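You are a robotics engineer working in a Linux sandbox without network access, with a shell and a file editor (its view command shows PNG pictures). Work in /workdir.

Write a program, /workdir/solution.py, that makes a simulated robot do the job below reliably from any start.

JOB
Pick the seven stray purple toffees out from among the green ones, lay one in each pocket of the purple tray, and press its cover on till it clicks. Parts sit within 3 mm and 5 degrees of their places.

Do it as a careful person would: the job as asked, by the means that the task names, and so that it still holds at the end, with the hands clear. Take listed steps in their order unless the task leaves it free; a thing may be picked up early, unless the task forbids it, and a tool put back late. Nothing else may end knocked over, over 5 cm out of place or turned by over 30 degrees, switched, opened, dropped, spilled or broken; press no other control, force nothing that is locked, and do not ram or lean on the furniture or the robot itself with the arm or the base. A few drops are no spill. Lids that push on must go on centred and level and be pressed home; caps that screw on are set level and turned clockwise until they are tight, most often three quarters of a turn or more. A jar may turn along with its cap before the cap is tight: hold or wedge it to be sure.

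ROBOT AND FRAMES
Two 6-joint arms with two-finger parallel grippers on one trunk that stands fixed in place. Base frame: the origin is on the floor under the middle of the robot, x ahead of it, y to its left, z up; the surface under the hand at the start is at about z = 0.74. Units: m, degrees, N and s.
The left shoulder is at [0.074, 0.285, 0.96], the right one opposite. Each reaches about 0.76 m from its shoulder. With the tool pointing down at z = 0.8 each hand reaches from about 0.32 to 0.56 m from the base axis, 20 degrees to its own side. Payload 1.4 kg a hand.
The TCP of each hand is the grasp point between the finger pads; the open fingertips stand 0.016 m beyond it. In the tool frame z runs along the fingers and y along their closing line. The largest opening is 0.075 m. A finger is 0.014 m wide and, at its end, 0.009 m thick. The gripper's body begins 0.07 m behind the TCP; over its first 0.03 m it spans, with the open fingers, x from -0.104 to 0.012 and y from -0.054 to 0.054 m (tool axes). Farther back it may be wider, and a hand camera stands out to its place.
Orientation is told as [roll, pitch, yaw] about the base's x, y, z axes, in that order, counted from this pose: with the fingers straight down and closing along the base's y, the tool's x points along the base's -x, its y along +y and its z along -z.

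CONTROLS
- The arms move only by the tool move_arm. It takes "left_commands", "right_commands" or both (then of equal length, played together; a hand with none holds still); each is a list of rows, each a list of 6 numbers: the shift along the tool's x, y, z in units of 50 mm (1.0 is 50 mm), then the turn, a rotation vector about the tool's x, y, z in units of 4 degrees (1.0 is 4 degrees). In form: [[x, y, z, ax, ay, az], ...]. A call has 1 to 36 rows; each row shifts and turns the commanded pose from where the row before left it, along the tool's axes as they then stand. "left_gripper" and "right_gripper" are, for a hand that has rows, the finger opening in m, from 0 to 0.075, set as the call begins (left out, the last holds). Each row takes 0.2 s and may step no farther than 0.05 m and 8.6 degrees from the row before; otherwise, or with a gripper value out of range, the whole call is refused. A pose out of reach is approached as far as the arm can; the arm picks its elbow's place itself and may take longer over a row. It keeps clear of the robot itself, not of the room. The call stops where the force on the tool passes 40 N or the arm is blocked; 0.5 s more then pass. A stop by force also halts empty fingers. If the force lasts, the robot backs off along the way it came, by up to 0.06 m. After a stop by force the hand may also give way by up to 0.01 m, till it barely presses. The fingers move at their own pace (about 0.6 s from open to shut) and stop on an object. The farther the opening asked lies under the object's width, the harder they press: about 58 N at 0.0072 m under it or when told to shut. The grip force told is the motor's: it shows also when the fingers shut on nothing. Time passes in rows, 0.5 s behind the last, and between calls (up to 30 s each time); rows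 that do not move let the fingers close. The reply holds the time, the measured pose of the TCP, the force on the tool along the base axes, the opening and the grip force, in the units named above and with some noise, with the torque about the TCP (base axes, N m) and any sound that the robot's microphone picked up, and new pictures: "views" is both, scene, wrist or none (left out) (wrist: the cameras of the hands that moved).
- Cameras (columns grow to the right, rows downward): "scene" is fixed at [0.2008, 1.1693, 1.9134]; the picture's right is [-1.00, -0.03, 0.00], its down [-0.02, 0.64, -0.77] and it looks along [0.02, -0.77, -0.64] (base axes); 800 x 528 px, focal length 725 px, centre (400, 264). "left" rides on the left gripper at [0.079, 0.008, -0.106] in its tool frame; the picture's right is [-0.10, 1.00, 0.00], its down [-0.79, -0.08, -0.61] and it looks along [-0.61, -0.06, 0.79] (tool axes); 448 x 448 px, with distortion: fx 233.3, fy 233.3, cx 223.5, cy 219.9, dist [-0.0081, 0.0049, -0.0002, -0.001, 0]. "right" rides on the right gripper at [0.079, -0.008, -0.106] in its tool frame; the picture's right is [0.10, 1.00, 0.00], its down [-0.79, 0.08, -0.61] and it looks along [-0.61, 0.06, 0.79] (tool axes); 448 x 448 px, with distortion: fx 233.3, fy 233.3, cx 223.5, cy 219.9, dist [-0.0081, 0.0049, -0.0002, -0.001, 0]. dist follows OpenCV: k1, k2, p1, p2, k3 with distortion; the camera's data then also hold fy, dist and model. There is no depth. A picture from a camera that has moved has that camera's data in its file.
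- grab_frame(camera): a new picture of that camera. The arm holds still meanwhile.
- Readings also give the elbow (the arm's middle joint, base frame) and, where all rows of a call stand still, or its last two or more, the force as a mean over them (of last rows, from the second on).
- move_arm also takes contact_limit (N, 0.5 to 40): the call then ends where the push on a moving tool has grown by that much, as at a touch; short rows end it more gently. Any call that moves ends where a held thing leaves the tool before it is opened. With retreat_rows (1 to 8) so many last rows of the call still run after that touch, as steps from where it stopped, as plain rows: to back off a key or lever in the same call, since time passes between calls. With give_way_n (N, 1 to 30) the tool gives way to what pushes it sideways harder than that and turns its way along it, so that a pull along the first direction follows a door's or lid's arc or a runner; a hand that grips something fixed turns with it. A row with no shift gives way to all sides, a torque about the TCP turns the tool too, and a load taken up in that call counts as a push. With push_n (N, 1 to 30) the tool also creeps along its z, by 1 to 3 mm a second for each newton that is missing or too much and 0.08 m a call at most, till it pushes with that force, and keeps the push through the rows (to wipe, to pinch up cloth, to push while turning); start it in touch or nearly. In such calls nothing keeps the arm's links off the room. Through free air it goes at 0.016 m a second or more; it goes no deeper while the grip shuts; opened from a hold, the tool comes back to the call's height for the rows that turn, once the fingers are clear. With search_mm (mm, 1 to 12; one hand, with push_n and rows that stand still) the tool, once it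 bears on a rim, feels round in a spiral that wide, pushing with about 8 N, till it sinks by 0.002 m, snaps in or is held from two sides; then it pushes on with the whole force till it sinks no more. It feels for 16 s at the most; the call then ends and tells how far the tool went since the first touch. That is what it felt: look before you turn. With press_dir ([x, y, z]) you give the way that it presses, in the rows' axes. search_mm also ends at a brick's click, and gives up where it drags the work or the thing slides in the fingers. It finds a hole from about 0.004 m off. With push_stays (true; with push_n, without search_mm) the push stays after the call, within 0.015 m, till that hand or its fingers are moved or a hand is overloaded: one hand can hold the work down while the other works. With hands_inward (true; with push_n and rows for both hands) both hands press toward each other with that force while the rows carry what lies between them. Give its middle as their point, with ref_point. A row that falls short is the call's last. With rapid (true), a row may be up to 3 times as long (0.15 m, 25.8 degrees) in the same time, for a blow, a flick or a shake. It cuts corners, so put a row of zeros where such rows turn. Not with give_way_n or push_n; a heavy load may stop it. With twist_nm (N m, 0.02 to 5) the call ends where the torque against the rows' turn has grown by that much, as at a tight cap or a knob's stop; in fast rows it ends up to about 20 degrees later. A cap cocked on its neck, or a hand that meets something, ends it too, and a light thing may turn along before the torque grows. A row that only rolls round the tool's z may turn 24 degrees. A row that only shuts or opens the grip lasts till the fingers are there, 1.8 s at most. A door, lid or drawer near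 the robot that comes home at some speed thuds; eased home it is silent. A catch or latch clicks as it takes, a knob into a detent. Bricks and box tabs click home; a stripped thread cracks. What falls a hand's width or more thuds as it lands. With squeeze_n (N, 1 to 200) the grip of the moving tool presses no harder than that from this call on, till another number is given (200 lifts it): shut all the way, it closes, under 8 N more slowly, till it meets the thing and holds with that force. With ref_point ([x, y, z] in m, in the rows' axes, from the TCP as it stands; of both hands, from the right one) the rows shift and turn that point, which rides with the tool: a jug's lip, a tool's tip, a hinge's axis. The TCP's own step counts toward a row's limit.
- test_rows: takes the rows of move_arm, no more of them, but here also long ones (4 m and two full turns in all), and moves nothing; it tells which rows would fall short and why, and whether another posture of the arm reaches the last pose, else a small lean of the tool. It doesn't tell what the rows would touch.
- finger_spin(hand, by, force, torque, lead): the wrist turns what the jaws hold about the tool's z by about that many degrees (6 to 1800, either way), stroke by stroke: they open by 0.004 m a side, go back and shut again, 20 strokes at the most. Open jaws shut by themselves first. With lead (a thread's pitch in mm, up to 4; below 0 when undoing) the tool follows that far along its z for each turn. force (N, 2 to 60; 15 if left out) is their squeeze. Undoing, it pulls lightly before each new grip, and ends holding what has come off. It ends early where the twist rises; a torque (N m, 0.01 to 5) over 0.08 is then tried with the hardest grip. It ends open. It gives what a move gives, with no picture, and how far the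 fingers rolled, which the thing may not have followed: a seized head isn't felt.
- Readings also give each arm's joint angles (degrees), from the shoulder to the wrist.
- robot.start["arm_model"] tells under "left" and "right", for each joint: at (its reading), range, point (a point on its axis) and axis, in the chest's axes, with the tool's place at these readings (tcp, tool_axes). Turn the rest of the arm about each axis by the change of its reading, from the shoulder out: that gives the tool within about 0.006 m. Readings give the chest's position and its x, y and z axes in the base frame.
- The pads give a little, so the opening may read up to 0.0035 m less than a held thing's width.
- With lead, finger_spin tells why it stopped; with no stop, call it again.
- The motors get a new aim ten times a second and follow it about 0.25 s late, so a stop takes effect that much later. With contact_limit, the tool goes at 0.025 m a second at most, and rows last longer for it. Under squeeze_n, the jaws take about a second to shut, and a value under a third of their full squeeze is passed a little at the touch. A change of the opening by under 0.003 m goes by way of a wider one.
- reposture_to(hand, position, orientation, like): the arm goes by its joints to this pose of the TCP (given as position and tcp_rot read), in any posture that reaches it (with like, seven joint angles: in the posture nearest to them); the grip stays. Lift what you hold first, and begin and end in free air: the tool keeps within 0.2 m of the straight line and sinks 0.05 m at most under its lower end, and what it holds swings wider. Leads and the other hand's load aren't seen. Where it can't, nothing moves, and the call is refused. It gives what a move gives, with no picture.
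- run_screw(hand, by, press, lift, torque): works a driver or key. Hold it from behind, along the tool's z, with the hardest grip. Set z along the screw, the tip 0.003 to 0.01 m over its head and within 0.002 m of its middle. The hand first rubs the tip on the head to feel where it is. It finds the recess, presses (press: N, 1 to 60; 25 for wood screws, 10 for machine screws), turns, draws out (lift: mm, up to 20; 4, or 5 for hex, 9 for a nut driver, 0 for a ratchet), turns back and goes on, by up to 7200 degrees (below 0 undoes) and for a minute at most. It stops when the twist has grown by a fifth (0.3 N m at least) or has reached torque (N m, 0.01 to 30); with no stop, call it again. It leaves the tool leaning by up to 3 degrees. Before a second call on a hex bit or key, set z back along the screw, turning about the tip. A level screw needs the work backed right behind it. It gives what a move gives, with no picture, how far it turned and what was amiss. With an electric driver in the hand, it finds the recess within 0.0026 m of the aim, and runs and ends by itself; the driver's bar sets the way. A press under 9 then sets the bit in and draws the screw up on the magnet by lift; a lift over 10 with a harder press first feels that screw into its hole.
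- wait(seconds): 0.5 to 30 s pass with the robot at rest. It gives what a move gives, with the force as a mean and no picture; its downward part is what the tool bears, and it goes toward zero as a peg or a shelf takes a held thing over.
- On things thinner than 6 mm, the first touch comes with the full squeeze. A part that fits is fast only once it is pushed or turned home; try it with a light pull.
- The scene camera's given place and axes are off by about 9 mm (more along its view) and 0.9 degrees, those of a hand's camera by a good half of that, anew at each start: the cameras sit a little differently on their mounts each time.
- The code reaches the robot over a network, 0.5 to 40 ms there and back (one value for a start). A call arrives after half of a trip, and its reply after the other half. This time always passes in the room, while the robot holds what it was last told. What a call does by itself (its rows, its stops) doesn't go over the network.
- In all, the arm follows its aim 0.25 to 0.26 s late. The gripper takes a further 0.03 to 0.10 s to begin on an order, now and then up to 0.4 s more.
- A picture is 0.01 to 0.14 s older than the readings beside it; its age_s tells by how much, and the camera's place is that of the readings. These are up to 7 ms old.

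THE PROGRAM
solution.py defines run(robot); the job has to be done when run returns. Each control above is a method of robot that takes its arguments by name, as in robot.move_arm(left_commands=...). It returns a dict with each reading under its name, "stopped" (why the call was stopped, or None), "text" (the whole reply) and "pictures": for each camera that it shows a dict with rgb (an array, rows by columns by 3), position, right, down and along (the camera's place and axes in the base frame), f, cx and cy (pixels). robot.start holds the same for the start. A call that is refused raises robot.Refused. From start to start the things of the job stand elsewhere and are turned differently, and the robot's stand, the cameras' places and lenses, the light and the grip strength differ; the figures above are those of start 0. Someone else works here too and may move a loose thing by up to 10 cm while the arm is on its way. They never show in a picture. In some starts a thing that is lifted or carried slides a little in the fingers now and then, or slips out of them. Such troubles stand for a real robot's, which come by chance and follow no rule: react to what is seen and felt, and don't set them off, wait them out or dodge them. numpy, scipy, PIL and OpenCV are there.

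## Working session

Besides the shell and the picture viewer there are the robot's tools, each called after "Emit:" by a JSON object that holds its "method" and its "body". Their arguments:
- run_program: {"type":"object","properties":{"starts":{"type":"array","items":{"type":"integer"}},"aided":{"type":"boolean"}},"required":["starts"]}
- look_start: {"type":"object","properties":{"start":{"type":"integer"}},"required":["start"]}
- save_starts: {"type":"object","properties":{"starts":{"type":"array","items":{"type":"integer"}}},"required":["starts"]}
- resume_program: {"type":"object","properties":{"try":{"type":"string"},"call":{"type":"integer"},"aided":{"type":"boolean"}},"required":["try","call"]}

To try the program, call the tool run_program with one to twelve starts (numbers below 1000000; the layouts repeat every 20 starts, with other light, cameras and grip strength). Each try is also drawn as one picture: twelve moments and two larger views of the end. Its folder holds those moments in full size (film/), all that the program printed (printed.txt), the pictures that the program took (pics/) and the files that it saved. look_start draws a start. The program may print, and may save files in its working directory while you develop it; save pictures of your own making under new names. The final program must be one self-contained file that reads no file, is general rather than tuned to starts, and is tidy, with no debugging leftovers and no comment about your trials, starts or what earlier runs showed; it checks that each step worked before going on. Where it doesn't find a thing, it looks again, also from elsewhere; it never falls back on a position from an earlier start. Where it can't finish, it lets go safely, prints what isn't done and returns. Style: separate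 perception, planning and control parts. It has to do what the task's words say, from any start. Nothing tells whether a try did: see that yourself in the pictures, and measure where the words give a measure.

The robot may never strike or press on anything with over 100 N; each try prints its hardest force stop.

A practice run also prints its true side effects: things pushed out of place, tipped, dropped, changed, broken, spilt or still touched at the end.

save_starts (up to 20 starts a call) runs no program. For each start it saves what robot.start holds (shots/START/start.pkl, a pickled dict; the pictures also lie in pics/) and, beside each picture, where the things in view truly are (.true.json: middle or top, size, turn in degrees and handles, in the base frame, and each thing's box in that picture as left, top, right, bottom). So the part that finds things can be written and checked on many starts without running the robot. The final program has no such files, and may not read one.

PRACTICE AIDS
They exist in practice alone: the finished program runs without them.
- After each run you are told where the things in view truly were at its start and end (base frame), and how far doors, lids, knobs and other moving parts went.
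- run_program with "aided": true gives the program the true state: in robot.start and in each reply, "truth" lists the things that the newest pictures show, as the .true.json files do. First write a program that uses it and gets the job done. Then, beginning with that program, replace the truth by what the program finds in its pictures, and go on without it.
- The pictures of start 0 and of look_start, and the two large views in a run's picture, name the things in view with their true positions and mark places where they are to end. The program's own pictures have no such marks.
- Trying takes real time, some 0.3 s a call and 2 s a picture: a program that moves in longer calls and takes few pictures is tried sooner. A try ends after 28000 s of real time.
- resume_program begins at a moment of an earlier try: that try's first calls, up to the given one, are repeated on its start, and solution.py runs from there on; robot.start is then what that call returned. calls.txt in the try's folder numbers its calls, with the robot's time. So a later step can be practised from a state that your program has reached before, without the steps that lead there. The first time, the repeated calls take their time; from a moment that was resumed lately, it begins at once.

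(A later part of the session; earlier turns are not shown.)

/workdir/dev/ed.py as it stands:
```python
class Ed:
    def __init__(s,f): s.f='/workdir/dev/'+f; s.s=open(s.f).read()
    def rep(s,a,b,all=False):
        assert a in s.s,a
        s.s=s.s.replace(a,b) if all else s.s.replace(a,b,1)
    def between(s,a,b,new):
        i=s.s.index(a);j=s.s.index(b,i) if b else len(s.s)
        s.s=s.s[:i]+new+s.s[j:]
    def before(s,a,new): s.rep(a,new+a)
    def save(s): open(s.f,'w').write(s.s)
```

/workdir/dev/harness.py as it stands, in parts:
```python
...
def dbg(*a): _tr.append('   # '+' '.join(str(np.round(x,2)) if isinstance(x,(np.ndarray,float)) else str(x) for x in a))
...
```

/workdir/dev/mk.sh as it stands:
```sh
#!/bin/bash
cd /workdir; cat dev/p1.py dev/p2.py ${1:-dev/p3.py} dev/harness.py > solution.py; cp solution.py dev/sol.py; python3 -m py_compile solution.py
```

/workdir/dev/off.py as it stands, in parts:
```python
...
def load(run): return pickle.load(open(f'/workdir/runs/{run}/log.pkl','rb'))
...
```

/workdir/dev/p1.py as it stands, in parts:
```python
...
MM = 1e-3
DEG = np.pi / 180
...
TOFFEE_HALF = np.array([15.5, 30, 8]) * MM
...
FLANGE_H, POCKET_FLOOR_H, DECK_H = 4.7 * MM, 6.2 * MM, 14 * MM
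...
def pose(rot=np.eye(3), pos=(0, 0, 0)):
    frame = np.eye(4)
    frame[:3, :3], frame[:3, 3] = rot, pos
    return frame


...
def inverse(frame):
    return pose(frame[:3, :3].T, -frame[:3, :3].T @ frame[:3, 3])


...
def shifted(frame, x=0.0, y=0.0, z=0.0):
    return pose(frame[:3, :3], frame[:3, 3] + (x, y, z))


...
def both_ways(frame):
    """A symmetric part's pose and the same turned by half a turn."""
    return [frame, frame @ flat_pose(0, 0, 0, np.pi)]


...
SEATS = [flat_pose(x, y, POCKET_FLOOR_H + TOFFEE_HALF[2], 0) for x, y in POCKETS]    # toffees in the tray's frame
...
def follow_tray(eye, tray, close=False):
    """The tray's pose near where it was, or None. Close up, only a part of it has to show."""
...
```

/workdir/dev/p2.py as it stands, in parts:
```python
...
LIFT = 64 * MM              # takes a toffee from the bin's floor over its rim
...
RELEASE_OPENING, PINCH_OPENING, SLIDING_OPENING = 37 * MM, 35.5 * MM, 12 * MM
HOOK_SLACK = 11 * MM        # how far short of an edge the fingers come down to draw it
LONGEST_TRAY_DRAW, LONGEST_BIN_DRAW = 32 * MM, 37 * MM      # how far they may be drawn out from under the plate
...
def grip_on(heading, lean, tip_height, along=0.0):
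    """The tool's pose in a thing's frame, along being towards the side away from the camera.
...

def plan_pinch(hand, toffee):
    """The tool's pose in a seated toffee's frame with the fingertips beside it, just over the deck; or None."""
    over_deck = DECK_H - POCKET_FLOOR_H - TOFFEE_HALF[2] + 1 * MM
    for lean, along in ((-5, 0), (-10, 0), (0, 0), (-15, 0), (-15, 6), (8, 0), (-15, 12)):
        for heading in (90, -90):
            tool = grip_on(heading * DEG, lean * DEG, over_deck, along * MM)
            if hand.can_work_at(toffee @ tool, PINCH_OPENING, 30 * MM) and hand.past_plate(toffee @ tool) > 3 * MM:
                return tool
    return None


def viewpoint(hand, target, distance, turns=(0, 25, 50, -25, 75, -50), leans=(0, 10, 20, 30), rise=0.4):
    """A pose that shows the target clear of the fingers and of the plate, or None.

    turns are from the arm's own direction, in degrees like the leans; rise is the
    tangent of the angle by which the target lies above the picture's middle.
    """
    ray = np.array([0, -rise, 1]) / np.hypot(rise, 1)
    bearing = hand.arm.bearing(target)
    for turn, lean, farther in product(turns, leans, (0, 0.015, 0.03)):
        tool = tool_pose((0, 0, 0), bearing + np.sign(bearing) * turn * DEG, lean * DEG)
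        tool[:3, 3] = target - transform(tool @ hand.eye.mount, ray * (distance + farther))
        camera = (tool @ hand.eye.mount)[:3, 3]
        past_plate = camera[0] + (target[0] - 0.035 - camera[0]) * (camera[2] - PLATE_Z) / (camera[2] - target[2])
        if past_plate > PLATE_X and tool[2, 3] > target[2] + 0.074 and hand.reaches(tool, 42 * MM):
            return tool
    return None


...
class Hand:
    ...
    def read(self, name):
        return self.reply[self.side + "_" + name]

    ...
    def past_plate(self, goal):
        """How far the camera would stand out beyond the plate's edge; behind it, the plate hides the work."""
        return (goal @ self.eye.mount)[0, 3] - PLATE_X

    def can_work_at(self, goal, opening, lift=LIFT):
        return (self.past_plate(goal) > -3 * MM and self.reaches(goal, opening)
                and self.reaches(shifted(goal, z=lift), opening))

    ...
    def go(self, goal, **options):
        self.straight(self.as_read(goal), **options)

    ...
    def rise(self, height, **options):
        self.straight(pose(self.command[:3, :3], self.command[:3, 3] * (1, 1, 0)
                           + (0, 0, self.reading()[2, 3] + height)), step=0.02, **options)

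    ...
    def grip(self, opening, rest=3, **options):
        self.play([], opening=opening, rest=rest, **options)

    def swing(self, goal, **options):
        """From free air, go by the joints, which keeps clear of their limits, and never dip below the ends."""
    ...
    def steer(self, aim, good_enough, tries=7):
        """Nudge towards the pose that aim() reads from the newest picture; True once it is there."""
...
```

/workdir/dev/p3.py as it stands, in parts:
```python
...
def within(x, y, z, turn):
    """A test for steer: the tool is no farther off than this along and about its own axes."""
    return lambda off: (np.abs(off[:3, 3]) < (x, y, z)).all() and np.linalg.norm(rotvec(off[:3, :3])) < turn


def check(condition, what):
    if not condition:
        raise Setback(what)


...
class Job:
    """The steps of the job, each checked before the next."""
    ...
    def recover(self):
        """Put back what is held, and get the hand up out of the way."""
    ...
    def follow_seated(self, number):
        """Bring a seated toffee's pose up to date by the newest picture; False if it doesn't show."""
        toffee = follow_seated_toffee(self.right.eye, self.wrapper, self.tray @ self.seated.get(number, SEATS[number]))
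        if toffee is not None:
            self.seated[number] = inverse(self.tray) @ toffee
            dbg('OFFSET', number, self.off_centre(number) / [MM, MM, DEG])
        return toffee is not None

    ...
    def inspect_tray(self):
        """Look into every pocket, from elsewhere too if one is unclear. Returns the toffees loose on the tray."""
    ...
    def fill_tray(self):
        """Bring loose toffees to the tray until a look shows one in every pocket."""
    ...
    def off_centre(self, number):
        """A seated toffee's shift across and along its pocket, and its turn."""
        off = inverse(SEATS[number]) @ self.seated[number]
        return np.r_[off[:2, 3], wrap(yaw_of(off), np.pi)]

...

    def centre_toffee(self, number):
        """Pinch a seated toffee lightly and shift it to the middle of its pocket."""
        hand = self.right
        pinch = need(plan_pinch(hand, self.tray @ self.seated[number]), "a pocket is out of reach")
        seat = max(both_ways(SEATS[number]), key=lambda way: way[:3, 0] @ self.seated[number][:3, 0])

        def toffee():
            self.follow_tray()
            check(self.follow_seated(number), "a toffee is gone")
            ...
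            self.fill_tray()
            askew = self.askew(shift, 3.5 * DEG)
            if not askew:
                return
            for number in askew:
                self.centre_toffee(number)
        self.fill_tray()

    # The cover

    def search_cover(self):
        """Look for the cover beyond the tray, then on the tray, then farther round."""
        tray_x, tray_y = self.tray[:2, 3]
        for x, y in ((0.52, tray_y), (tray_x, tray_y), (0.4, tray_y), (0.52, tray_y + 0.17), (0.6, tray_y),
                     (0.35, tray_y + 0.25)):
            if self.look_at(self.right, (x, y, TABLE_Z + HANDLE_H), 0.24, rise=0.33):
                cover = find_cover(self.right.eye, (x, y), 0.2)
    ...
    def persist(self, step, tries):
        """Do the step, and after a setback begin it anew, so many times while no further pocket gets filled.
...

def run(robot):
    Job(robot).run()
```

```bash
cd /workdir/dev; cp p1.py p1_v9.py; cp p2.py p2_v9.py; cp p3.py p3_v9.py; cat > e_pin.py <<'EOF'
from ed import Ed
e=Ed('p2.py')
e.between('def plan_pinch(','def viewpoint(','''def plan_pinches(hand, toffee):
    """The tool's poses in a seated toffee's frame with the fingertips beside it, just over the deck; best first."""
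    over_deck = DECK_H - POCKET_FLOOR_H - TOFFEE_HALF[2] + 1 * MM
    choices = ((-5, 0), (-10, 0), (0, 0), (-15, -2), (-20, -3), (-15, 3), (-20, 2), (-25, -2), (-25, 4), (8, 0))
    tools = [grip_on(heading * DEG, lean * DEG, over_deck, along * MM)
             for (lean, along), heading in product(choices, (90, -90))]
    return [tool for tool in tools
            if hand.can_work_at(toffee @ tool, PINCH_OPENING, 30 * MM) and hand.past_plate(toffee @ tool) > 3 * MM]


''')
e.save()
e=Ed('p3.py')
e.between('    def centre_toffee(self','    # The cover','''    def centre_toffee(self, number, pinch):
        """Pinch a seated toffee lightly and shift it to the middle of its pocket."""
        hand = self.right
        seat = max(both_ways(SEATS[number]), key=lambda way: way[:3, 0] @ self.seated[number][:3, 0])

        def toffee():
            self.follow_tray()
            check(self.follow_seated(number), "a toffee is gone")
            return self.tray @ self.seated[number]

        def astride(height):
            """The fingers on both sides of the toffee, a little towards the pocket's middle to spare its neighbours."""
            there = toffee()
            across = np.clip(-0.4 * (inverse(seat) @ self.seated[number])[0, 3], -1 * MM, 1 * MM)
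            return shifted(there @ pose(pos=(across, 0, 0)) @ pinch, z=height)

        def centred(height):
            hold = inverse(toffee()) @ hand.pose()
            hold[2, 3] = pinch[2, 3] + height
            return self.tray @ seat @ hold

        dbg('CENTRE', number, np.arcsin(-pinch[2, 0]) / DEG, pinch[:3, 3] / MM)
        hand.swing(shifted(self.tray @ self.seated[number] @ pinch, z=45 * MM), opening=PINCH_OPENING)
        hand.go(astride(14 * MM), step=0.015)
        hand.steer(partial(astride, 8 * MM), within(3 * MM, 1 * MM, 2 * MM, 2 * DEG), tries=5)
        for height in np.array([0, -1.5, -3]) * MM:
            hand.steer(partial(astride, height), within(3 * MM, 1.5 * MM, 0.8 * MM, 2 * DEG), tries=5)
            hand.grip(25 * MM, rest=6, squeeze_n=3)
            firm = hand.read("width") > FIRM_PINCH
            dbg('PINCH', height / MM, hand.read("width") / MM)
            if firm:
                hand.steer(partial(centred, height), within(0.7 * MM, 0.9 * MM, 3 * MM, 2 * DEG), tries=6)
            hand.grip(PINCH_OPENING, rest=4)
            if firm:
                break
        toffee()
        hand.rise(LIFT, look=False)

    def centre_toffees(self):
        """Centre the toffees round by round, each time with another pinch and a little less strictly."""
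        for turn, shift in enumerate(np.array([1.8, 2, 2.2, 2.4, 2.5, 2.6, 2.6, 2.6]) * MM):
            self.fill_tray()
            askew = self.askew(shift, 3.5 * DEG)
            if not askew:
                return
            for number in askew:
                pinches = plan_pinches(self.right, self.tray @ self.seated[number])[:3]
                if pinches:
                    self.centre_toffee(number, pinches[turn % len(pinches)])
        self.fill_tray()

''')
e.save()
e=Ed('p2.py')
e.rep('''HOOK_SLACK = 11 * MM ''','''FIRM_PINCH = 29.6 * MM      # a narrower pinch sits too high on a toffee's rounded back
HOOK_SLACK = 11 * MM ''')
e.save()
e=Ed('harness.py')
e.rep('''def run(robot):
    spy=''','''class _Hybrid:
    def __init__(s,r,run,n): s._r=r; s.Refused=r.Refused; s.L=_pk.load(open(f'/workdir/runs/{run}/log.pkl','rb')); s.start=s.L[0][2]; s.i=0; s.n=int(n)
    def move_arm(s,**k):
        s.i+=1
        if s.i>s.n: return s._r.move_arm(**k)
        o=s.L[s.i][1]
        assert set(o)==set(k) and all(np.shape(k[a])==np.shape(o[a]) and (a=='views' or np.allclose(k[a],o[a],atol=1e-3)) for a in k),('replay differs',s.i)
        return s.L[s.i][2]
def run(robot):
    if robot.start['time']>0.01: robot=_Hybrid(robot,*open('/workdir/dev/resume.txt').read().split())
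    spy=''')
e.save()
EOF
python3 e_pin.py
cat > mk40.py <<'EOF'
s=open('/workdir/dev/p3.py').read()
s+='''

def _stress(self):
    self.persist(self.fill_tray,3); self.persist(self.centre_toffees,3)
    dbg('CENTRED',[self.off_centre(n)/[MM,MM,DEG] for n in range(7)])
    for turn in range(3):
        for number,(x,y) in ((3,(0,-4)),(2,(1.5,-4)),(0,(-1,4)),(3,(0,0)),(2,(0,0)),(0,(0,0))):
            keep=SEATS[number]; SEATS[number]=shifted(keep,x*MM,y*MM)
            before=self.off_centre(number)/[MM,MM,DEG]
            try:
                p=plan_pinches(self.right,self.tray@self.seated[number])[:3]
                self.centre_toffee(number,p[turn%len(p)])
            except Setback as e:
                dbg('SETBACK',e); self.recover()
            dbg('RESULT',number,np.arcsin(-p[turn%len(p)][2,0])/DEG,before,self.off_centre(number)/[MM,MM,DEG])
            SEATS[number]=keep
            if number==0: self.inspect_tray()
    self.persist(self.centre_toffees,3)
    dbg('CENTRED',[self.off_centre(n)/[MM,MM,DEG] for n in range(7)])
Job.run=_stress
'''
open('/workdir/dev/e40.py','w').write(s)
EOF
python3 mk40.py; ./mk.sh dev/e40.py; sed -n 738,747p ../runs/030_start70/trace.txt | cut -c1-120;  grep -n "^3[89][0-9] " ../runs/030_start70/trace.txt | cut -c1-100 | tail -8
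```

```text
   # toffee [ 225.7  -221.89  771.69] 88.6 0.64 [ 225.15 -217.57  758.     91.5 ]
   # toffee [ 223.71 -262.48  769.  ] 87.87 0.72 None
   # toffee [ 295.07 -326.09  760.46] 88.76 0.86 None
   # toffee [ 295.83 -284.52  764.1 ] 88.01 0.75 None
   # print [ 2.   -1.75 -0.75] 0.93
   # toffee [ 218.96 -306.2   757.96] 87.91 0.61 [ 218.9  -304.32  758.     89.25]
   # toffee [ 297.38 -241.56  761.83] 88.52 0.78 None
   # CENTRE 6
395 507.1 persist>centre_toffees>centre_toffee>swing r [0.2956, -0.3256, 0.8187] [0.5, 8.8, -0.6] F[1.7, -0.1, -0.7] w0.
396 507.9 persist>centre_toffees>centre_toffee>swing r [0.2956, -0.3256, 0.8187] [0.5, 8.8, -0.6] F[0.1, 0.5, -0.6] w0.0
686:386 493.9 persist>move_on>fill_pocket>put_in_pocket>grip r [0.2196, -0.2558, 0.7776] [-0.4, 17.9
691:387 495.4 persist>move_on>fill_pocket>put_in_pocket>rise r [0.2198, -0.2542, 0.8405] [-0.5, 18.2
692:390 498.4 persist>inspect_tray>look_at>swing r [0.3073, -0.277, 0.8723] [0.8, 18.1, 6.1] F[-4.9,
693:391 499.1 persist>inspect_tray>look_at>swing r [0.3071, -0.2766, 0.8725] [0.8, 18.1, 6.2] F[0.4,
719:393 502.7 persist>centre_toffees>inspect_tray>look_at>swing r [0.3073, -0.2818, 0.8727] [0.5, 18
746:395 507.1 persist>centre_toffees>centre_toffee>swing r [0.2956, -0.3256, 0.8187] [0.5, 8.8, -0.6
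747:396 507.9 persist>centre_toffees>centre_toffee>swing r [0.2956, -0.3256, 0.8187] [0.5, 8.8, -0.6
751:398 510.6 persist>centre_toffees>centre_toffee>go r [0.2965, -0.3247, 0.7892] [0.0, 8.0, -1.2] F
```

```bash
cd /workdir; ls dev runs | head -150
```

```text
dev:
__pycache__
an10.py
an11.py
an12.py
an13.py
an14.py
an15.py
an16.py
an17.py
an18.py
an19.py
an20.py
an21.py
an22.py
an23.py
an24.py
an25.py
an26.py
an27.py
an28.py
an29.py
an3.py
an30.py
an31.py
an32.py
an33.py
an34.py
an35.py
an36.py
an37.py
an38.py
an40.py
an41.py
an42.py
an43.py
an44.py
an45.py
an50.py
an51.py
an6.py
an9.py
base.py
core.py
e1.py
e10.py
e11.py
e12.py
e13.py
e14.py
e15.py
e2.py
e3.py
e30.py
e31.py
e4.py
e40.py
e5.py
e6.py
e7.py
e8.py
e9.py
e_cov.py
e_cov2.py
e_cov3.py
e_cov4.py
e_fin.py
e_fin1.py
e_fin2.py
e_pin.py
e_sync.py
e_wall.py
ed.py
ends.py
final.sh
final_v1.py
fit0.py
grips.py
harness.py
kin.py
lint.py
mk.sh
mk40.py
mkexp.py
mont.py
off.py
ov.sh
p1.py
p1_old.py
p1_v1.py
p1_v2.py
p1_v3.py
p1_v4.py
p1_v5.py
p1_v6.py
p1_v7.py
p1_v8.py
p1_v9.py
p2.py
p2_old.py
p2_v1.py
p2_v2.py
p2_v3.py
p2_v4.py
p2_v5.py
p2_v6.py
p2_v7.py
p2_v8.py
p2_v9.py
p3.py
p3_v1.py
p3_v2.py
p3_v3.py
p3_v4.py
p3_v5.py
p3_v6.py
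p3_v7.py
p3_v8.py
p3_v9.py
plan20.py
plot.py
reach.py
rect.py
replay.py
show.py
sim20.py
sol.py
tips.py
tr.sh

runs:
002_start0
003_start0
004_start0
004_start4
004_start8
005_start15
006_start0
007_start8
008_start8
009_start0
010_start13
011_start3
012_start16
012_start3
012_start5
013_start3
014_start3
015_start0
015_start3
```

```bash
cd /workdir; cat dev/mk.sh dev/final.sh; cat dev/mk40.py; wc -l dev/p1.py dev/p2.py dev/p3.py; cat dev/harness.py 2>/dev/null | head -150
```

```text
#!/bin/bash
cd /workdir; cat dev/p1.py dev/p2.py ${1:-dev/p3.py} dev/harness.py > solution.py; cp solution.py dev/sol.py; python3 -m py_compile solution.py
#!/bin/bash
cd /workdir; cat dev/p1.py dev/p2.py dev/p3.py | grep -vE '^\s*dbg(_map)?\(' > solution.py; python3 -m py_compile solution.py
s=open('/workdir/dev/p3.py').read()
s+='''

def _stress(self):
    self.persist(self.fill_tray,3); self.persist(self.centre_toffees,3)
    dbg('CENTRED',[self.off_centre(n)/[MM,MM,DEG] for n in range(7)])
    for turn in range(3):
        for number,(x,y) in ((3,(0,-4)),(2,(1.5,-4)),(0,(-1,4)),(3,(0,0)),(2,(0,0)),(0,(0,0))):
            keep=SEATS[number]; SEATS[number]=shifted(keep,x*MM,y*MM)
            before=self.off_centre(number)/[MM,MM,DEG]
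            try:
                p=plan_pinches(self.right,self.tray@self.seated[number])[:3]
                self.centre_toffee(number,p[turn%len(p)])
            except Setback as e:
                dbg('SETBACK',e); self.recover()
            dbg('RESULT',number,np.arcsin(-p[turn%len(p)][2,0])/DEG,before,self.off_centre(number)/[MM,MM,DEG])
            SEATS[number]=keep
            if number==0: self.inspect_tray()
    self.persist(self.centre_toffees,3)
    dbg('CENTRED',[self.off_centre(n)/[MM,MM,DEG] for n in range(7)])
Job.run=_stress
'''
open('/workdir/dev/e40.py','w').write(s)
   849 dev/p1.py
   549 dev/p2.py
   726 dev/p3.py
  2124 total


import pickle as _pk, traceback as _tb
class _Spy:
    def __init__(s,r): s._r=r; s.start=r.start; s.Refused=r.Refused; s.log=[('start',{},r.start,'')]
    def __getattr__(s,n):
        f=getattr(s._r,n)
        def g(*a,**k):
            r=f(*a,**k); who='>'.join(x.name for x in _tb.extract_stack()[:-1] if x.filename==g.__code__.co_filename and x.name not in("run","play","send","straight","follow","fill_tray","close_tray","<lambda>","deliver"))
            s.log.append((n,k,r,who)); h='left' if 'left_commands' in k else 'right'
            if n!='test_rows' and h+'_position' in r and (k.get('views')=='wrist' or r['stopped'] or r.get('heard') or ('views' not in k and (not _looks() or any('reach' in a for a in r)))):
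                _tr.append(f"{len(s.log)-1} {r['time']} {who} {h[0]} {r[h+'_position']} {r[h+'_tcp_rot']} F{r[h+'_force']} w{r[h+'_width']} g{r[h+'_grasp_force']} {r['stopped'] or ''} {[(a,v) for a,v in r.items() if 'reach' in a or 'sound' in a or 'hear' in a] or ''}")
            return r
        return g
def _looks():
    import sys
    f=sys._getframe()
    while f is not None:
        if f.f_code.co_name=='play': return f.f_locals['look']
        f=f.f_back
_tr=[]
def dbg(*a): _tr.append('   # '+' '.join(str(np.round(x,2)) if isinstance(x,(np.ndarray,float)) else str(x) for x in a))
_run=run
class _Hybrid:
    def __init__(s,r,run,n): s._r=r; s.Refused=r.Refused; s.L=_pk.load(open(f'/workdir/runs/{run}/log.pkl','rb')); s.start=s.L[0][2]; s.i=0; s.n=int(n)
    def move_arm(s,**k):
        s.i+=1
        if s.i>s.n: return s._r.move_arm(**k)
        o=s.L[s.i][1]
        assert set(o)==set(k) and all(np.shape(k[a])==np.shape(o[a]) and (a=='views' or np.allclose(k[a],o[a],atol=1e-3)) for a in k),('replay differs',s.i)
        return s.L[s.i][2]
def run(robot):
    if robot.start['time']>0.01: robot=_Hybrid(robot,*open('/workdir/dev/resume.txt').read().split())
    spy=_Spy(robot); np.set_printoptions(suppress=True,linewidth=200)
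    try: _run(spy)
    finally:
        _pk.dump(spy.log,open('log.pkl','wb')); open('trace.txt','w').write('\n'.join(_tr)+'\n')
_maps=[]
def dbg_map(s,blue,taken):
    import os
    if os.path.exists('calls.txt') or 'runs' in os.getcwd():
        _maps.append(0); im=np.dstack([np.clip(np.nan_to_num(blue)*200,0,255)]*3).astype('uint8'); im[...,2]=np.maximum(im[...,2],taken*140); cv2.imwrite(f'map{len(_maps):02d}.png',im)
```

```bash
cd /workdir; sed -n 1,380p dev/p3.py
```

```text
# ------------------------------------------------------------------- the job

def within(x, y, z, turn):
    """A test for steer: the tool is no farther off than this along and about its own axes."""
    return lambda off: (np.abs(off[:3, 3]) < (x, y, z)).all() and np.linalg.norm(rotvec(off[:3, :3])) < turn


def check(condition, what):
    if not condition:
        raise Setback(what)


def need(found, what):
    check(found is not None, what)
    return found


class Job:
    """The steps of the job, each checked before the next."""

    LEFT_ENTRY = tool_pose((0.32, 0.15, 0.95), -30 * DEG, 10 * DEG)
    PARKED = {"left": tool_pose((0.28, 0.40, 0.98), 0), "right": tool_pose((0.32, -0.38, 0.95), 0)}
    TRAY_LOOKOUTS = [(0.28, -0.33), (0.3, -0.15), (0.43, -0.33), (0.3, -0.5), (0.43, -0.5)]

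    def __init__(self, robot):
        self.left, self.right = Hand(robot, "left"), Hand(robot, "right")
        self.active = self.left
        self.tray = None
        self.empty = set()      # the numbers of the pockets that were seen to be empty
        self.seated = {}        # the poses of the toffees in the pockets, in the tray's frame, by their numbers
        self.wrapper = Wrapper()
        self.bins = {}          # the bin's pose as each hand saw it last
        self.tray_drawn, self.bin_drawn = 0.0, False
        self.loose = []         # the other purple toffees; their poses, like the next ones, are in the bin's frame
        self.tried = []         # a toffee's pose for each turn that it has had
        self.failed = []        # the poses of the tool in which grips failed

    # The hands

    def work_with(self, hand):
        """Get the other hand out of the way and this one ready."""
        if hand is not self.active:
            if self.active is self.left and self.left.pose()[2, 3] < 0.93:
                self.left.swing(self.LEFT_ENTRY, look=False)
            self.active.swing(self.PARKED[self.active.side], look=False)
            self.active = hand
            if hand is self.left:
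                hand.swing(self.LEFT_ENTRY, look=False)
        if not hand.eye.calibrated:
            self.calibrate(hand)
        return hand

    def calibrate(self, hand):
        """Find the fingertips against the bare table until two pictures agree."""
        inwards = 1 if hand is self.right else -1
        mounts = []
        for y, yaw, lean in ((0.2, 0, 20), (0.25, 10, 25), (0.15, 20, 20), (0.3, -15, 15), (0.1, 25, 25), (0.2, 35, 30),
                             (0.35, 0, 10), (0.3, -30, 20)):
            hand.swing(tool_pose((0.44, -inwards * y, 0.94), inwards * yaw * DEG, lean * DEG), opening=FULL_OPENING)
            mount = find_fingertips(hand.eye.view, hand.eye.mount, hand.read("width"))
            dbg('mount', None if mount is None else mount[:3, 3] / MM)
            if mount is None:
                continue
            for earlier in mounts:
                if np.linalg.norm(gap(earlier, mount)[:3]) < 1.2 * MM:
                    hand.eye.mount, hand.eye.calibrated = moved(earlier, gap(earlier, mount) / 2), True
                    return
            mounts.append(mount)
        raise Setback(f"the {hand.side} fingertips don't show clearly")

    def check_hold(self, hand):
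        """Make sure that the load is still there, and note how it sits in the fingers now."""
        check(hand.holds(), "the load slipped out")
        if hand.past_plate(hand.pose()) > -5 * MM:
            load, guess = hand.load, hand.pose() @ inverse(hand.load.tool)
            if load.first_print is None:
                thing = follow_held_cover(hand.eye, guess)
            else:
                thing = follow_held_toffee(hand.eye, guess, load.first_print)
            load.tool = inverse(need(thing, "the load has shifted")) @ hand.pose()

    def release(self, hand):
        hand.grip(hand.read("width") + 6.5 * MM, look=False)
        hand.load = None
        hand.rise(LIFT, look=False)

    def set_down(self, hand, tool):
        """Lower the load from above this pose of the tool until it lies, and let go."""
        hand.go(shifted(tool, z=20 * MM), look=False)
        hand.nudge(gap(hand.pose(), shifted(tool, z=-1 * MM)), step=0.008, look=False)
        self.release(hand)

    def recover(self):
        """Put back what is held, and get the hand up out of the way."""
        hand = self.active
        if hand.holds() and hand.load is not None:
            taken_at = hand.as_believed(hand.load.taken_at)
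            if apart(hand.pose(), taken_at) > 12 * MM:
                hand.rise(max(taken_at[2, 3] + LIFT - hand.pose()[2, 3], 0), look=False)
                hand.swing(shifted(taken_at, z=COVER_LIFT if hand.load.first_print is None else LIFT), look=False)
            self.set_down(hand, taken_at)
        elif hand.holds():
            self.release(hand)
        hand.load = None
        if hand.pose()[2, 3] < 0.82:
            hand.rise(0.835 - hand.pose()[2, 3], look=False)

    # Looking

    def look_at(self, hand, target, distance, **options):
        """Take a picture of the target; False if there is no pose for it."""
        tool = viewpoint(self.work_with(hand), np.asarray(target), distance, **options)
        if tool is not None:
            hand.swing(tool, opening=None if hand.load else 4 * MM)
        return tool is not None

    def lookouts(self, near):
        """Spots all over the table, nearest first. They end at the tray, since a wall may stand close to its right."""
        spots = product((0.27, 0.42), self.tray[1, 3] + np.array([0, 0.15, 0.3, 0.45]))
        return sorted(spots, key=lambda spot: np.linalg.norm(spot - near))

    def locate_tray(self):
        spots = self.TRAY_LOOKOUTS if self.tray is None else [self.tray[:2, 3]] + self.lookouts(self.tray[:2, 3])[:3]
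        for x, y in spots:
            if self.look_at(self.right, (x, y, TABLE_Z), 0.3, leans=(-15, -5, 5, 15, 25)):
                tray = find_tray(self.right.eye, (x, y), 0.2)
                if tray is not None:
                    self.tray = tray
                    return
        raise Setback("the tray is not to be seen")

    def follow_tray(self):
        """Bring the tray's pose up to date by the newest picture, which may be a close one."""
        self.tray = need(follow_tray(self.right.eye, self.tray, close=True), "the tray has moved")

    def follow_seated(self, number):
        """Bring a seated toffee's pose up to date by the newest picture; False if it doesn't show."""
        toffee = follow_seated_toffee(self.right.eye, self.wrapper, self.tray @ self.seated.get(number, SEATS[number]))
        if toffee is not None:
            self.seated[number] = inverse(self.tray) @ toffee
            dbg('OFFSET', number, self.off_centre(number) / [MM, MM, DEG])
        return toffee is not None

    def judge_pocket(self, number):
        """Note what the newest picture shows in the pocket; False if that is unclear."""
        if is_bare(self.right.eye, self.tray @ SEATS[number]):
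            self.empty.add(number)
            self.seated.pop(number, None)
            return True
        self.empty.discard(number)
        return self.follow_seated(number)

    def is_seated(self, toffee):
        return any(coincide(self.right.eye.seen_at_height(toffee, other[2, 3]), other, 12 * MM, 20 * DEG)
                   for other in (self.tray @ seated for seated in self.seated.values()))

    def inspect_tray(self):
        """Look into every pocket, from elsewhere too if one is unclear. Returns the toffees loose on the tray."""
        if self.tray is None:
            self.locate_tray()
        unclear = list(range(len(SEATS)))
        for attempt, leans in enumerate(((-15, -10, -5, 0, 10), (-20, -15, -5, 5), (-5, 5, 15), (10, 20, 0))):
            target = self.tray @ SEATS[unclear[attempt % len(unclear)]] if len(unclear) < len(SEATS) else self.tray
            check(self.look_at(self.right, target[:3, 3], 0.245, leans=leans, rise=0.4), "the tray is out of reach")
            tray = follow_tray(self.right.eye, self.tray)
            if tray is None:
                self.locate_tray()
                continue
            self.tray = tray
            unclear = [number for number in unclear if not self.judge_pocket(number)]
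            dbg('POCKETS', sorted(self.empty), sorted(self.seated), unclear)
            if not unclear:
                break
        self.seated = {number: toffee for number, toffee in self.seated.items() if number not in unclear}
        found = find_toffees(self.right.eye, self.wrapper, self.tray[:3, 3], 0.13, TABLE_Z + DECK_H + 4 * MM)
        return [toffee for toffee in found if not self.is_seated(toffee)]

    def pockets(self):
        """The empty pockets as (cost, pose). Those nearest the plate come first, since fewer grips suit them."""
        poses = sorted((self.tray @ SEATS[number] for number in self.empty), key=lambda pocket: pocket[0, 3])
        return [(80 * (pocket[0, 3] - poses[0][0, 3]), pocket) for pocket in poses]

    def note_toffees(self, found):
        for toffee in found:
            toffee = inverse(self.bins[self.right]) @ toffee
            self.loose = [other for other in self.loose if apart(other, toffee) > 25 * MM] + [toffee]

    def locate_bin(self):
        """Search for the bin, beginning where it was last seen or else beside the tray."""
        likely = self.bins.get(self.right, shifted(self.tray, 0.06, 0.32))[:2, 3]
        for x, y in [likely - (0, 0.04)] + self.lookouts(likely):
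            if self.look_at(self.right, (x, y, LYING_Z), 0.3, rise=0.25):
                guess = flat_pose(x, y + 0.04, TABLE_Z, -90 * DEG)
                found = find_bin(self.right.eye, guess, 0.15, 40 * DEG, three_walls_show)
                if found is not None:
                    self.bins[self.right] = found
                    return
        raise Setback("the bin is not to be seen")

    def bin_for(self, hand):
        return self.bins.get(hand, self.bins[self.right])

    def follow_bin(self, hand, reach=50 * MM):
        """Bring the bin's pose up to date by the hand's newest picture; False if too little of it shows."""
        found = find_bin(hand.eye, self.bin_for(hand), reach, 8 * DEG)
        if found is not None:
            self.bins[hand] = found
        return found is not None

    def survey(self, on_tray):
        """Look into the bin, then farther round, until as many loose toffees are known as there are pockets to fill."""
        def look_over(centre, reach):
            self.note_toffees(toffee for toffee in find_toffees(self.right.eye, self.wrapper, centre, reach)
                              if beyond(self.tray, TRAY_HALF, toffee[:3, 3]) > 0)

        self.locate_bin()
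        self.loose = []
        self.note_toffees(on_tray)
        middle = self.bins[self.right][:3, 3]
        in_bin = [transform(self.bins[self.right], (x, y, 0))[:2] for x, y in ((-0.07, 0), (0.08, 0.04), (0.08, -0.05))]
        between = (middle[:2] + self.tray[:2, 3]) / 2
        look_over(middle, 0.25)
        for x, y in in_bin + self.lookouts(between):
            if len(self.loose) + len(self.seated) >= len(SEATS):
                break
            if self.look_at(self.right, (x, y, LYING_Z), 0.28, rise=0.33):
                look_over(np.array([x, y]), 0.22)
        check(self.loose, "no more purple toffees are to be seen")

    def examine(self, hand, toffee):
        """A close look at a loose toffee and the room round it."""
        check(self.look_at(hand, (self.bin_for(hand) @ toffee)[:3, 3], 0.2, rise=0.36), "a toffee is out of reach")
        if beyond(np.eye(4), BIN_HALF, toffee[:3, 3]) < 0.06:
            self.follow_bin(hand)
        toffee = self.bin_for(hand) @ toffee
        found = find_toffees(hand.eye, self.wrapper, toffee[:3, 3], 45 * MM, toffee[2, 3])
        check(found, "a toffee is gone")
        toffee = flattened(min(found, key=lambda other: apart(other, toffee)))
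        self.wrapper.learn(hand.eye, toffee)
        return Surroundings(hand.eye, self.bin_for(hand), self.tray, toffee[:3, 3], 0.11, toffee)

    def plan(self, hand, toffee, places, most, **options):
        """Examine the toffee and plan its move, shunning the grips that failed; None if it costs too much."""
        def failures(grip):
            return sum(np.linalg.norm(gap(seen.toffee @ grip.entry, tool)[3:]) < 7 * DEG for tool in failed)

        seen = self.examine(hand, toffee)
        failed = [seen.bin @ tool for tool in self.failed if apart(tool, toffee) < 40 * MM]
        grips = [grip._replace(cost=grip.cost + 5 * failures(grip))
                 for grip in ranked_grips(seen.toffee, seen, (5 + 2 * len(failed)) * MM)]
        move = plan_move(hand, seen.toffee, grips, places, **options)
        dbg('plan', hand.side, len(grips), most, None if move is None else f"cost {move.cost:.1f} grip {move.grip.cost:.1f} w {move.grip.opening} lean {np.arcsin(-move.grip.tool[2, 0]) / DEG:.0f} tilt {rotvec(move.grip.tool[:3, :3].T @ move.grip.entry[:3, :3])[0] / DEG:.0f} wall {seen.from_walls(finger_points(seen.toffee @ move.grip.entry, move.grip.opening)) / MM:.1f} nb {seen.from_toffees(finger_points(seen.toffee @ move.grip.entry, move.grip.opening)) / MM:.1f}")
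        return None if move is None or move.cost > most + 4 * len(failed) else move

    # Making room under the plate

    def draw_tray(self, draw):
        hand, hook = self.right, inverse(self.tray) @ draw.tool

        def aim(height):
            self.follow_tray()
            return shifted(self.tray @ hook, z=height)

        hand.swing(shifted(draw.tool, z=50 * MM), opening=2 * MM)
        hand.go(aim(15 * MM), step=0.015)
        check(hand.steer(lambda: aim(0), within(4 * MM, 4 * MM, 1.5 * MM, 3 * DEG)),
              "the fingers don't get into a pocket")
        hand.draw(draw.shift, HOOK_SLACK)
        hand.rise(LIFT, look=False)
        self.tray = shifted(self.tray, *draw.shift)

    def draw_tray_out(self):
        """While empty pockets lie so near the plate that the camera can't see into them, draw the tray forward."""
        for _ in range(3):
            before, pockets = self.tray, [pocket for _, pocket in self.pockets()]
            room = pockets[0][0, 3] - PLATE_X if pockets else np.inf
            wanted = max(min(70 * MM - room, LONGEST_TRAY_DRAW - self.tray_drawn), 46 * MM - room)
            needed = room < 57 * MM and wanted > 6 * MM
            draw = needed and plan_tray_draw(self.right, before, pockets, self.locate_cover(), wanted)
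            dbg('tray draw', room / MM, draw and draw.shift / MM)
            if not draw:
                return
            self.draw_tray(draw)
            self.inspect_tray()
            self.tray_drawn += apart(before, self.tray)

    def draw_bin_out(self):
        """If toffees lie so near the plate that no hand can grip them, draw the bin forward."""
        toffees = [self.bins[self.right] @ toffee for toffee in self.loose
                   if beyond(np.eye(4), BIN_HALF, toffee[:3, 3]) < 0]
        hidden = [toffee[0, 3] for toffee in toffees if toffee[0, 3] < PLATE_X + 65 * MM
                  and not any(can_grip(hand, shifted(toffee, x=-4 * MM)) for hand in (self.right, self.left))]
        if self.bin_drawn or not hidden:
            return
        cover, wanted = self.locate_cover(), min(PLATE_X + 70 * MM - min(hidden), LONGEST_BIN_DRAW)
        for hand in (self.right, self.left):
            if plan_bin_draw(hand, self.bin_for(hand), cover, wanted) is not None:
                self.look_into_bin(hand)
                draw = need(plan_bin_draw(hand, self.bins[hand], cover, wanted), "the bin has moved")
                dbg('bin draw', hand.side, draw.shift / MM)
                hand.swing(shifted(draw.tool, z=50 * MM), opening=2 * MM, look=False)
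                hand.go(shifted(draw.tool, z=10 * MM), step=0.01, look=False)
                hand.nudge(gap(hand.pose(), draw.tool), step=0.005, look=False)
                self.bin_drawn = True
                hand.draw(draw.shift, HOOK_SLACK)
                hand.rise(50 * MM, look=False)
                self.bins = {hand: shifted(seen, *draw.shift) for hand, seen in self.bins.items()}
                return

    def look_into_bin(self, hand):
        """What the hand sees in the whole bin."""
        middle = transform(self.bin_for(hand), (0.02, 0, LYING_Z - TABLE_Z))
        check(self.look_at(hand, middle, 0.27, rise=0.42) and self.follow_bin(hand, 90 * MM), "the bin has moved")
        return Surroundings(hand.eye, self.bins[hand], self.tray, middle, 0.17)

    # Toffees

    def pick(self, hand, move):
        """Take the toffee and lift it."""
        def aim(tool, height):
            nonlocal toffee
            toffee = flattened(need(follow_toffee(hand.eye, self.wrapper, toffee), "a toffee is gone"))
            return shifted(toffee @ tool, z=height)

        def reach_down(tool):
            if not hand.steer(lambda: aim(tool, 0), within(4 * MM, 2 * slack, 2 * MM, 4 * DEG), tries=3):
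                check(gap(toffee @ tool, hand.pose())[2] < 3.5 * MM, "the fingers met something")

        toffee, grip = move.thing, move.grip
        self.failed.append(inverse(self.bin_for(hand)) @ toffee @ grip.entry)
        slack = (grip.opening - 2 * TOFFEE_HALF[0]) / 4
        lined_up = within(3 * MM, min(slack, 1.8 * MM), 3 * MM, 2.5 * DEG)
        hand.swing(shifted(toffee @ grip.entry, z=LIFT), opening=grip.opening)
        hand.go(aim(grip.entry, 25 * MM), step=0.015)
        check(hand.steer(lambda: aim(grip.entry, 19 * MM), lined_up), "the hand won't settle")
        hand.steer(lambda: aim(grip.entry, 9 * MM), lined_up, tries=3)
        reach_down(grip.entry)
        if grip.entry is not grip.tool:
            halfway = moved(grip.entry, gap(grip.entry, grip.tool) / 2)
            hand.steer(lambda: aim(halfway, 0), lined_up, tries=2)
            hand.grip(34.5 * MM, rest=1, look=False)
            hand.nudge(gap(hand.pose(), toffee @ grip.tool), step=0.004)
            reach_down(grip.tool)
        hand.grip(0, rest=6, squeeze_n=20)
        check(hand.holds() and abs(hand.read("width") - 2 * TOFFEE_HALF[0]) < 3.5 * MM, "the grip missed")
        toffee = need(follow_toffee(hand.eye, self.wrapper, toffee), "the grip missed")
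        hand.load = Load(inverse(toffee) @ hand.pose(), hand.reading(), wrapper_print(hand.eye, toffee))
        self.wrapper.learn(hand.eye, toffee)
        dbg('grip', hand.load.tool[:3, 3] / MM, 'planned', grip.tool[:3, 3] / MM)
        hand.rise(LIFT + 4 * MM)
        self.check_hold(hand)
        toffee = measure_held_toffee(hand.eye, hand.pose() @ inverse(hand.load.tool))
        hand.load.tool, hand.load.first_print = inverse(toffee) @ hand.pose(), wrapper_print(hand.eye, toffee)

    def note_success(self):
        """The last grip has got its toffee to where it was to go."""
        spot = self.failed.pop()
        self.tried = [other for other in self.tried if apart(other, spot) > 40 * MM]

    def aim_at_tray(self, place, height):
        """The right hand's pose that has its load this high above a place on the tray, by the newest picture."""
        self.check_hold(self.right)
        self.follow_tray()
        return shifted(self.tray @ place @ self.right.load.tool, z=height)

    def misfit(self, place, points):
        """How far these points of the right hand's load are from where they belong on the tray."""
        load = self.right.pose() @ inverse(self.right.load.tool)
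        return transform(inverse(self.tray @ place) @ load, points) - points

    def deliver(self, step):
        """Do a step that takes the load to the tray; while the load is still held, look for the tray and try again."""
        for _ in range(2):
            try:
                return step()
            except Setback as setback:
                check(self.right.holds(), str(setback))
                print("Trying again:", setback)
```

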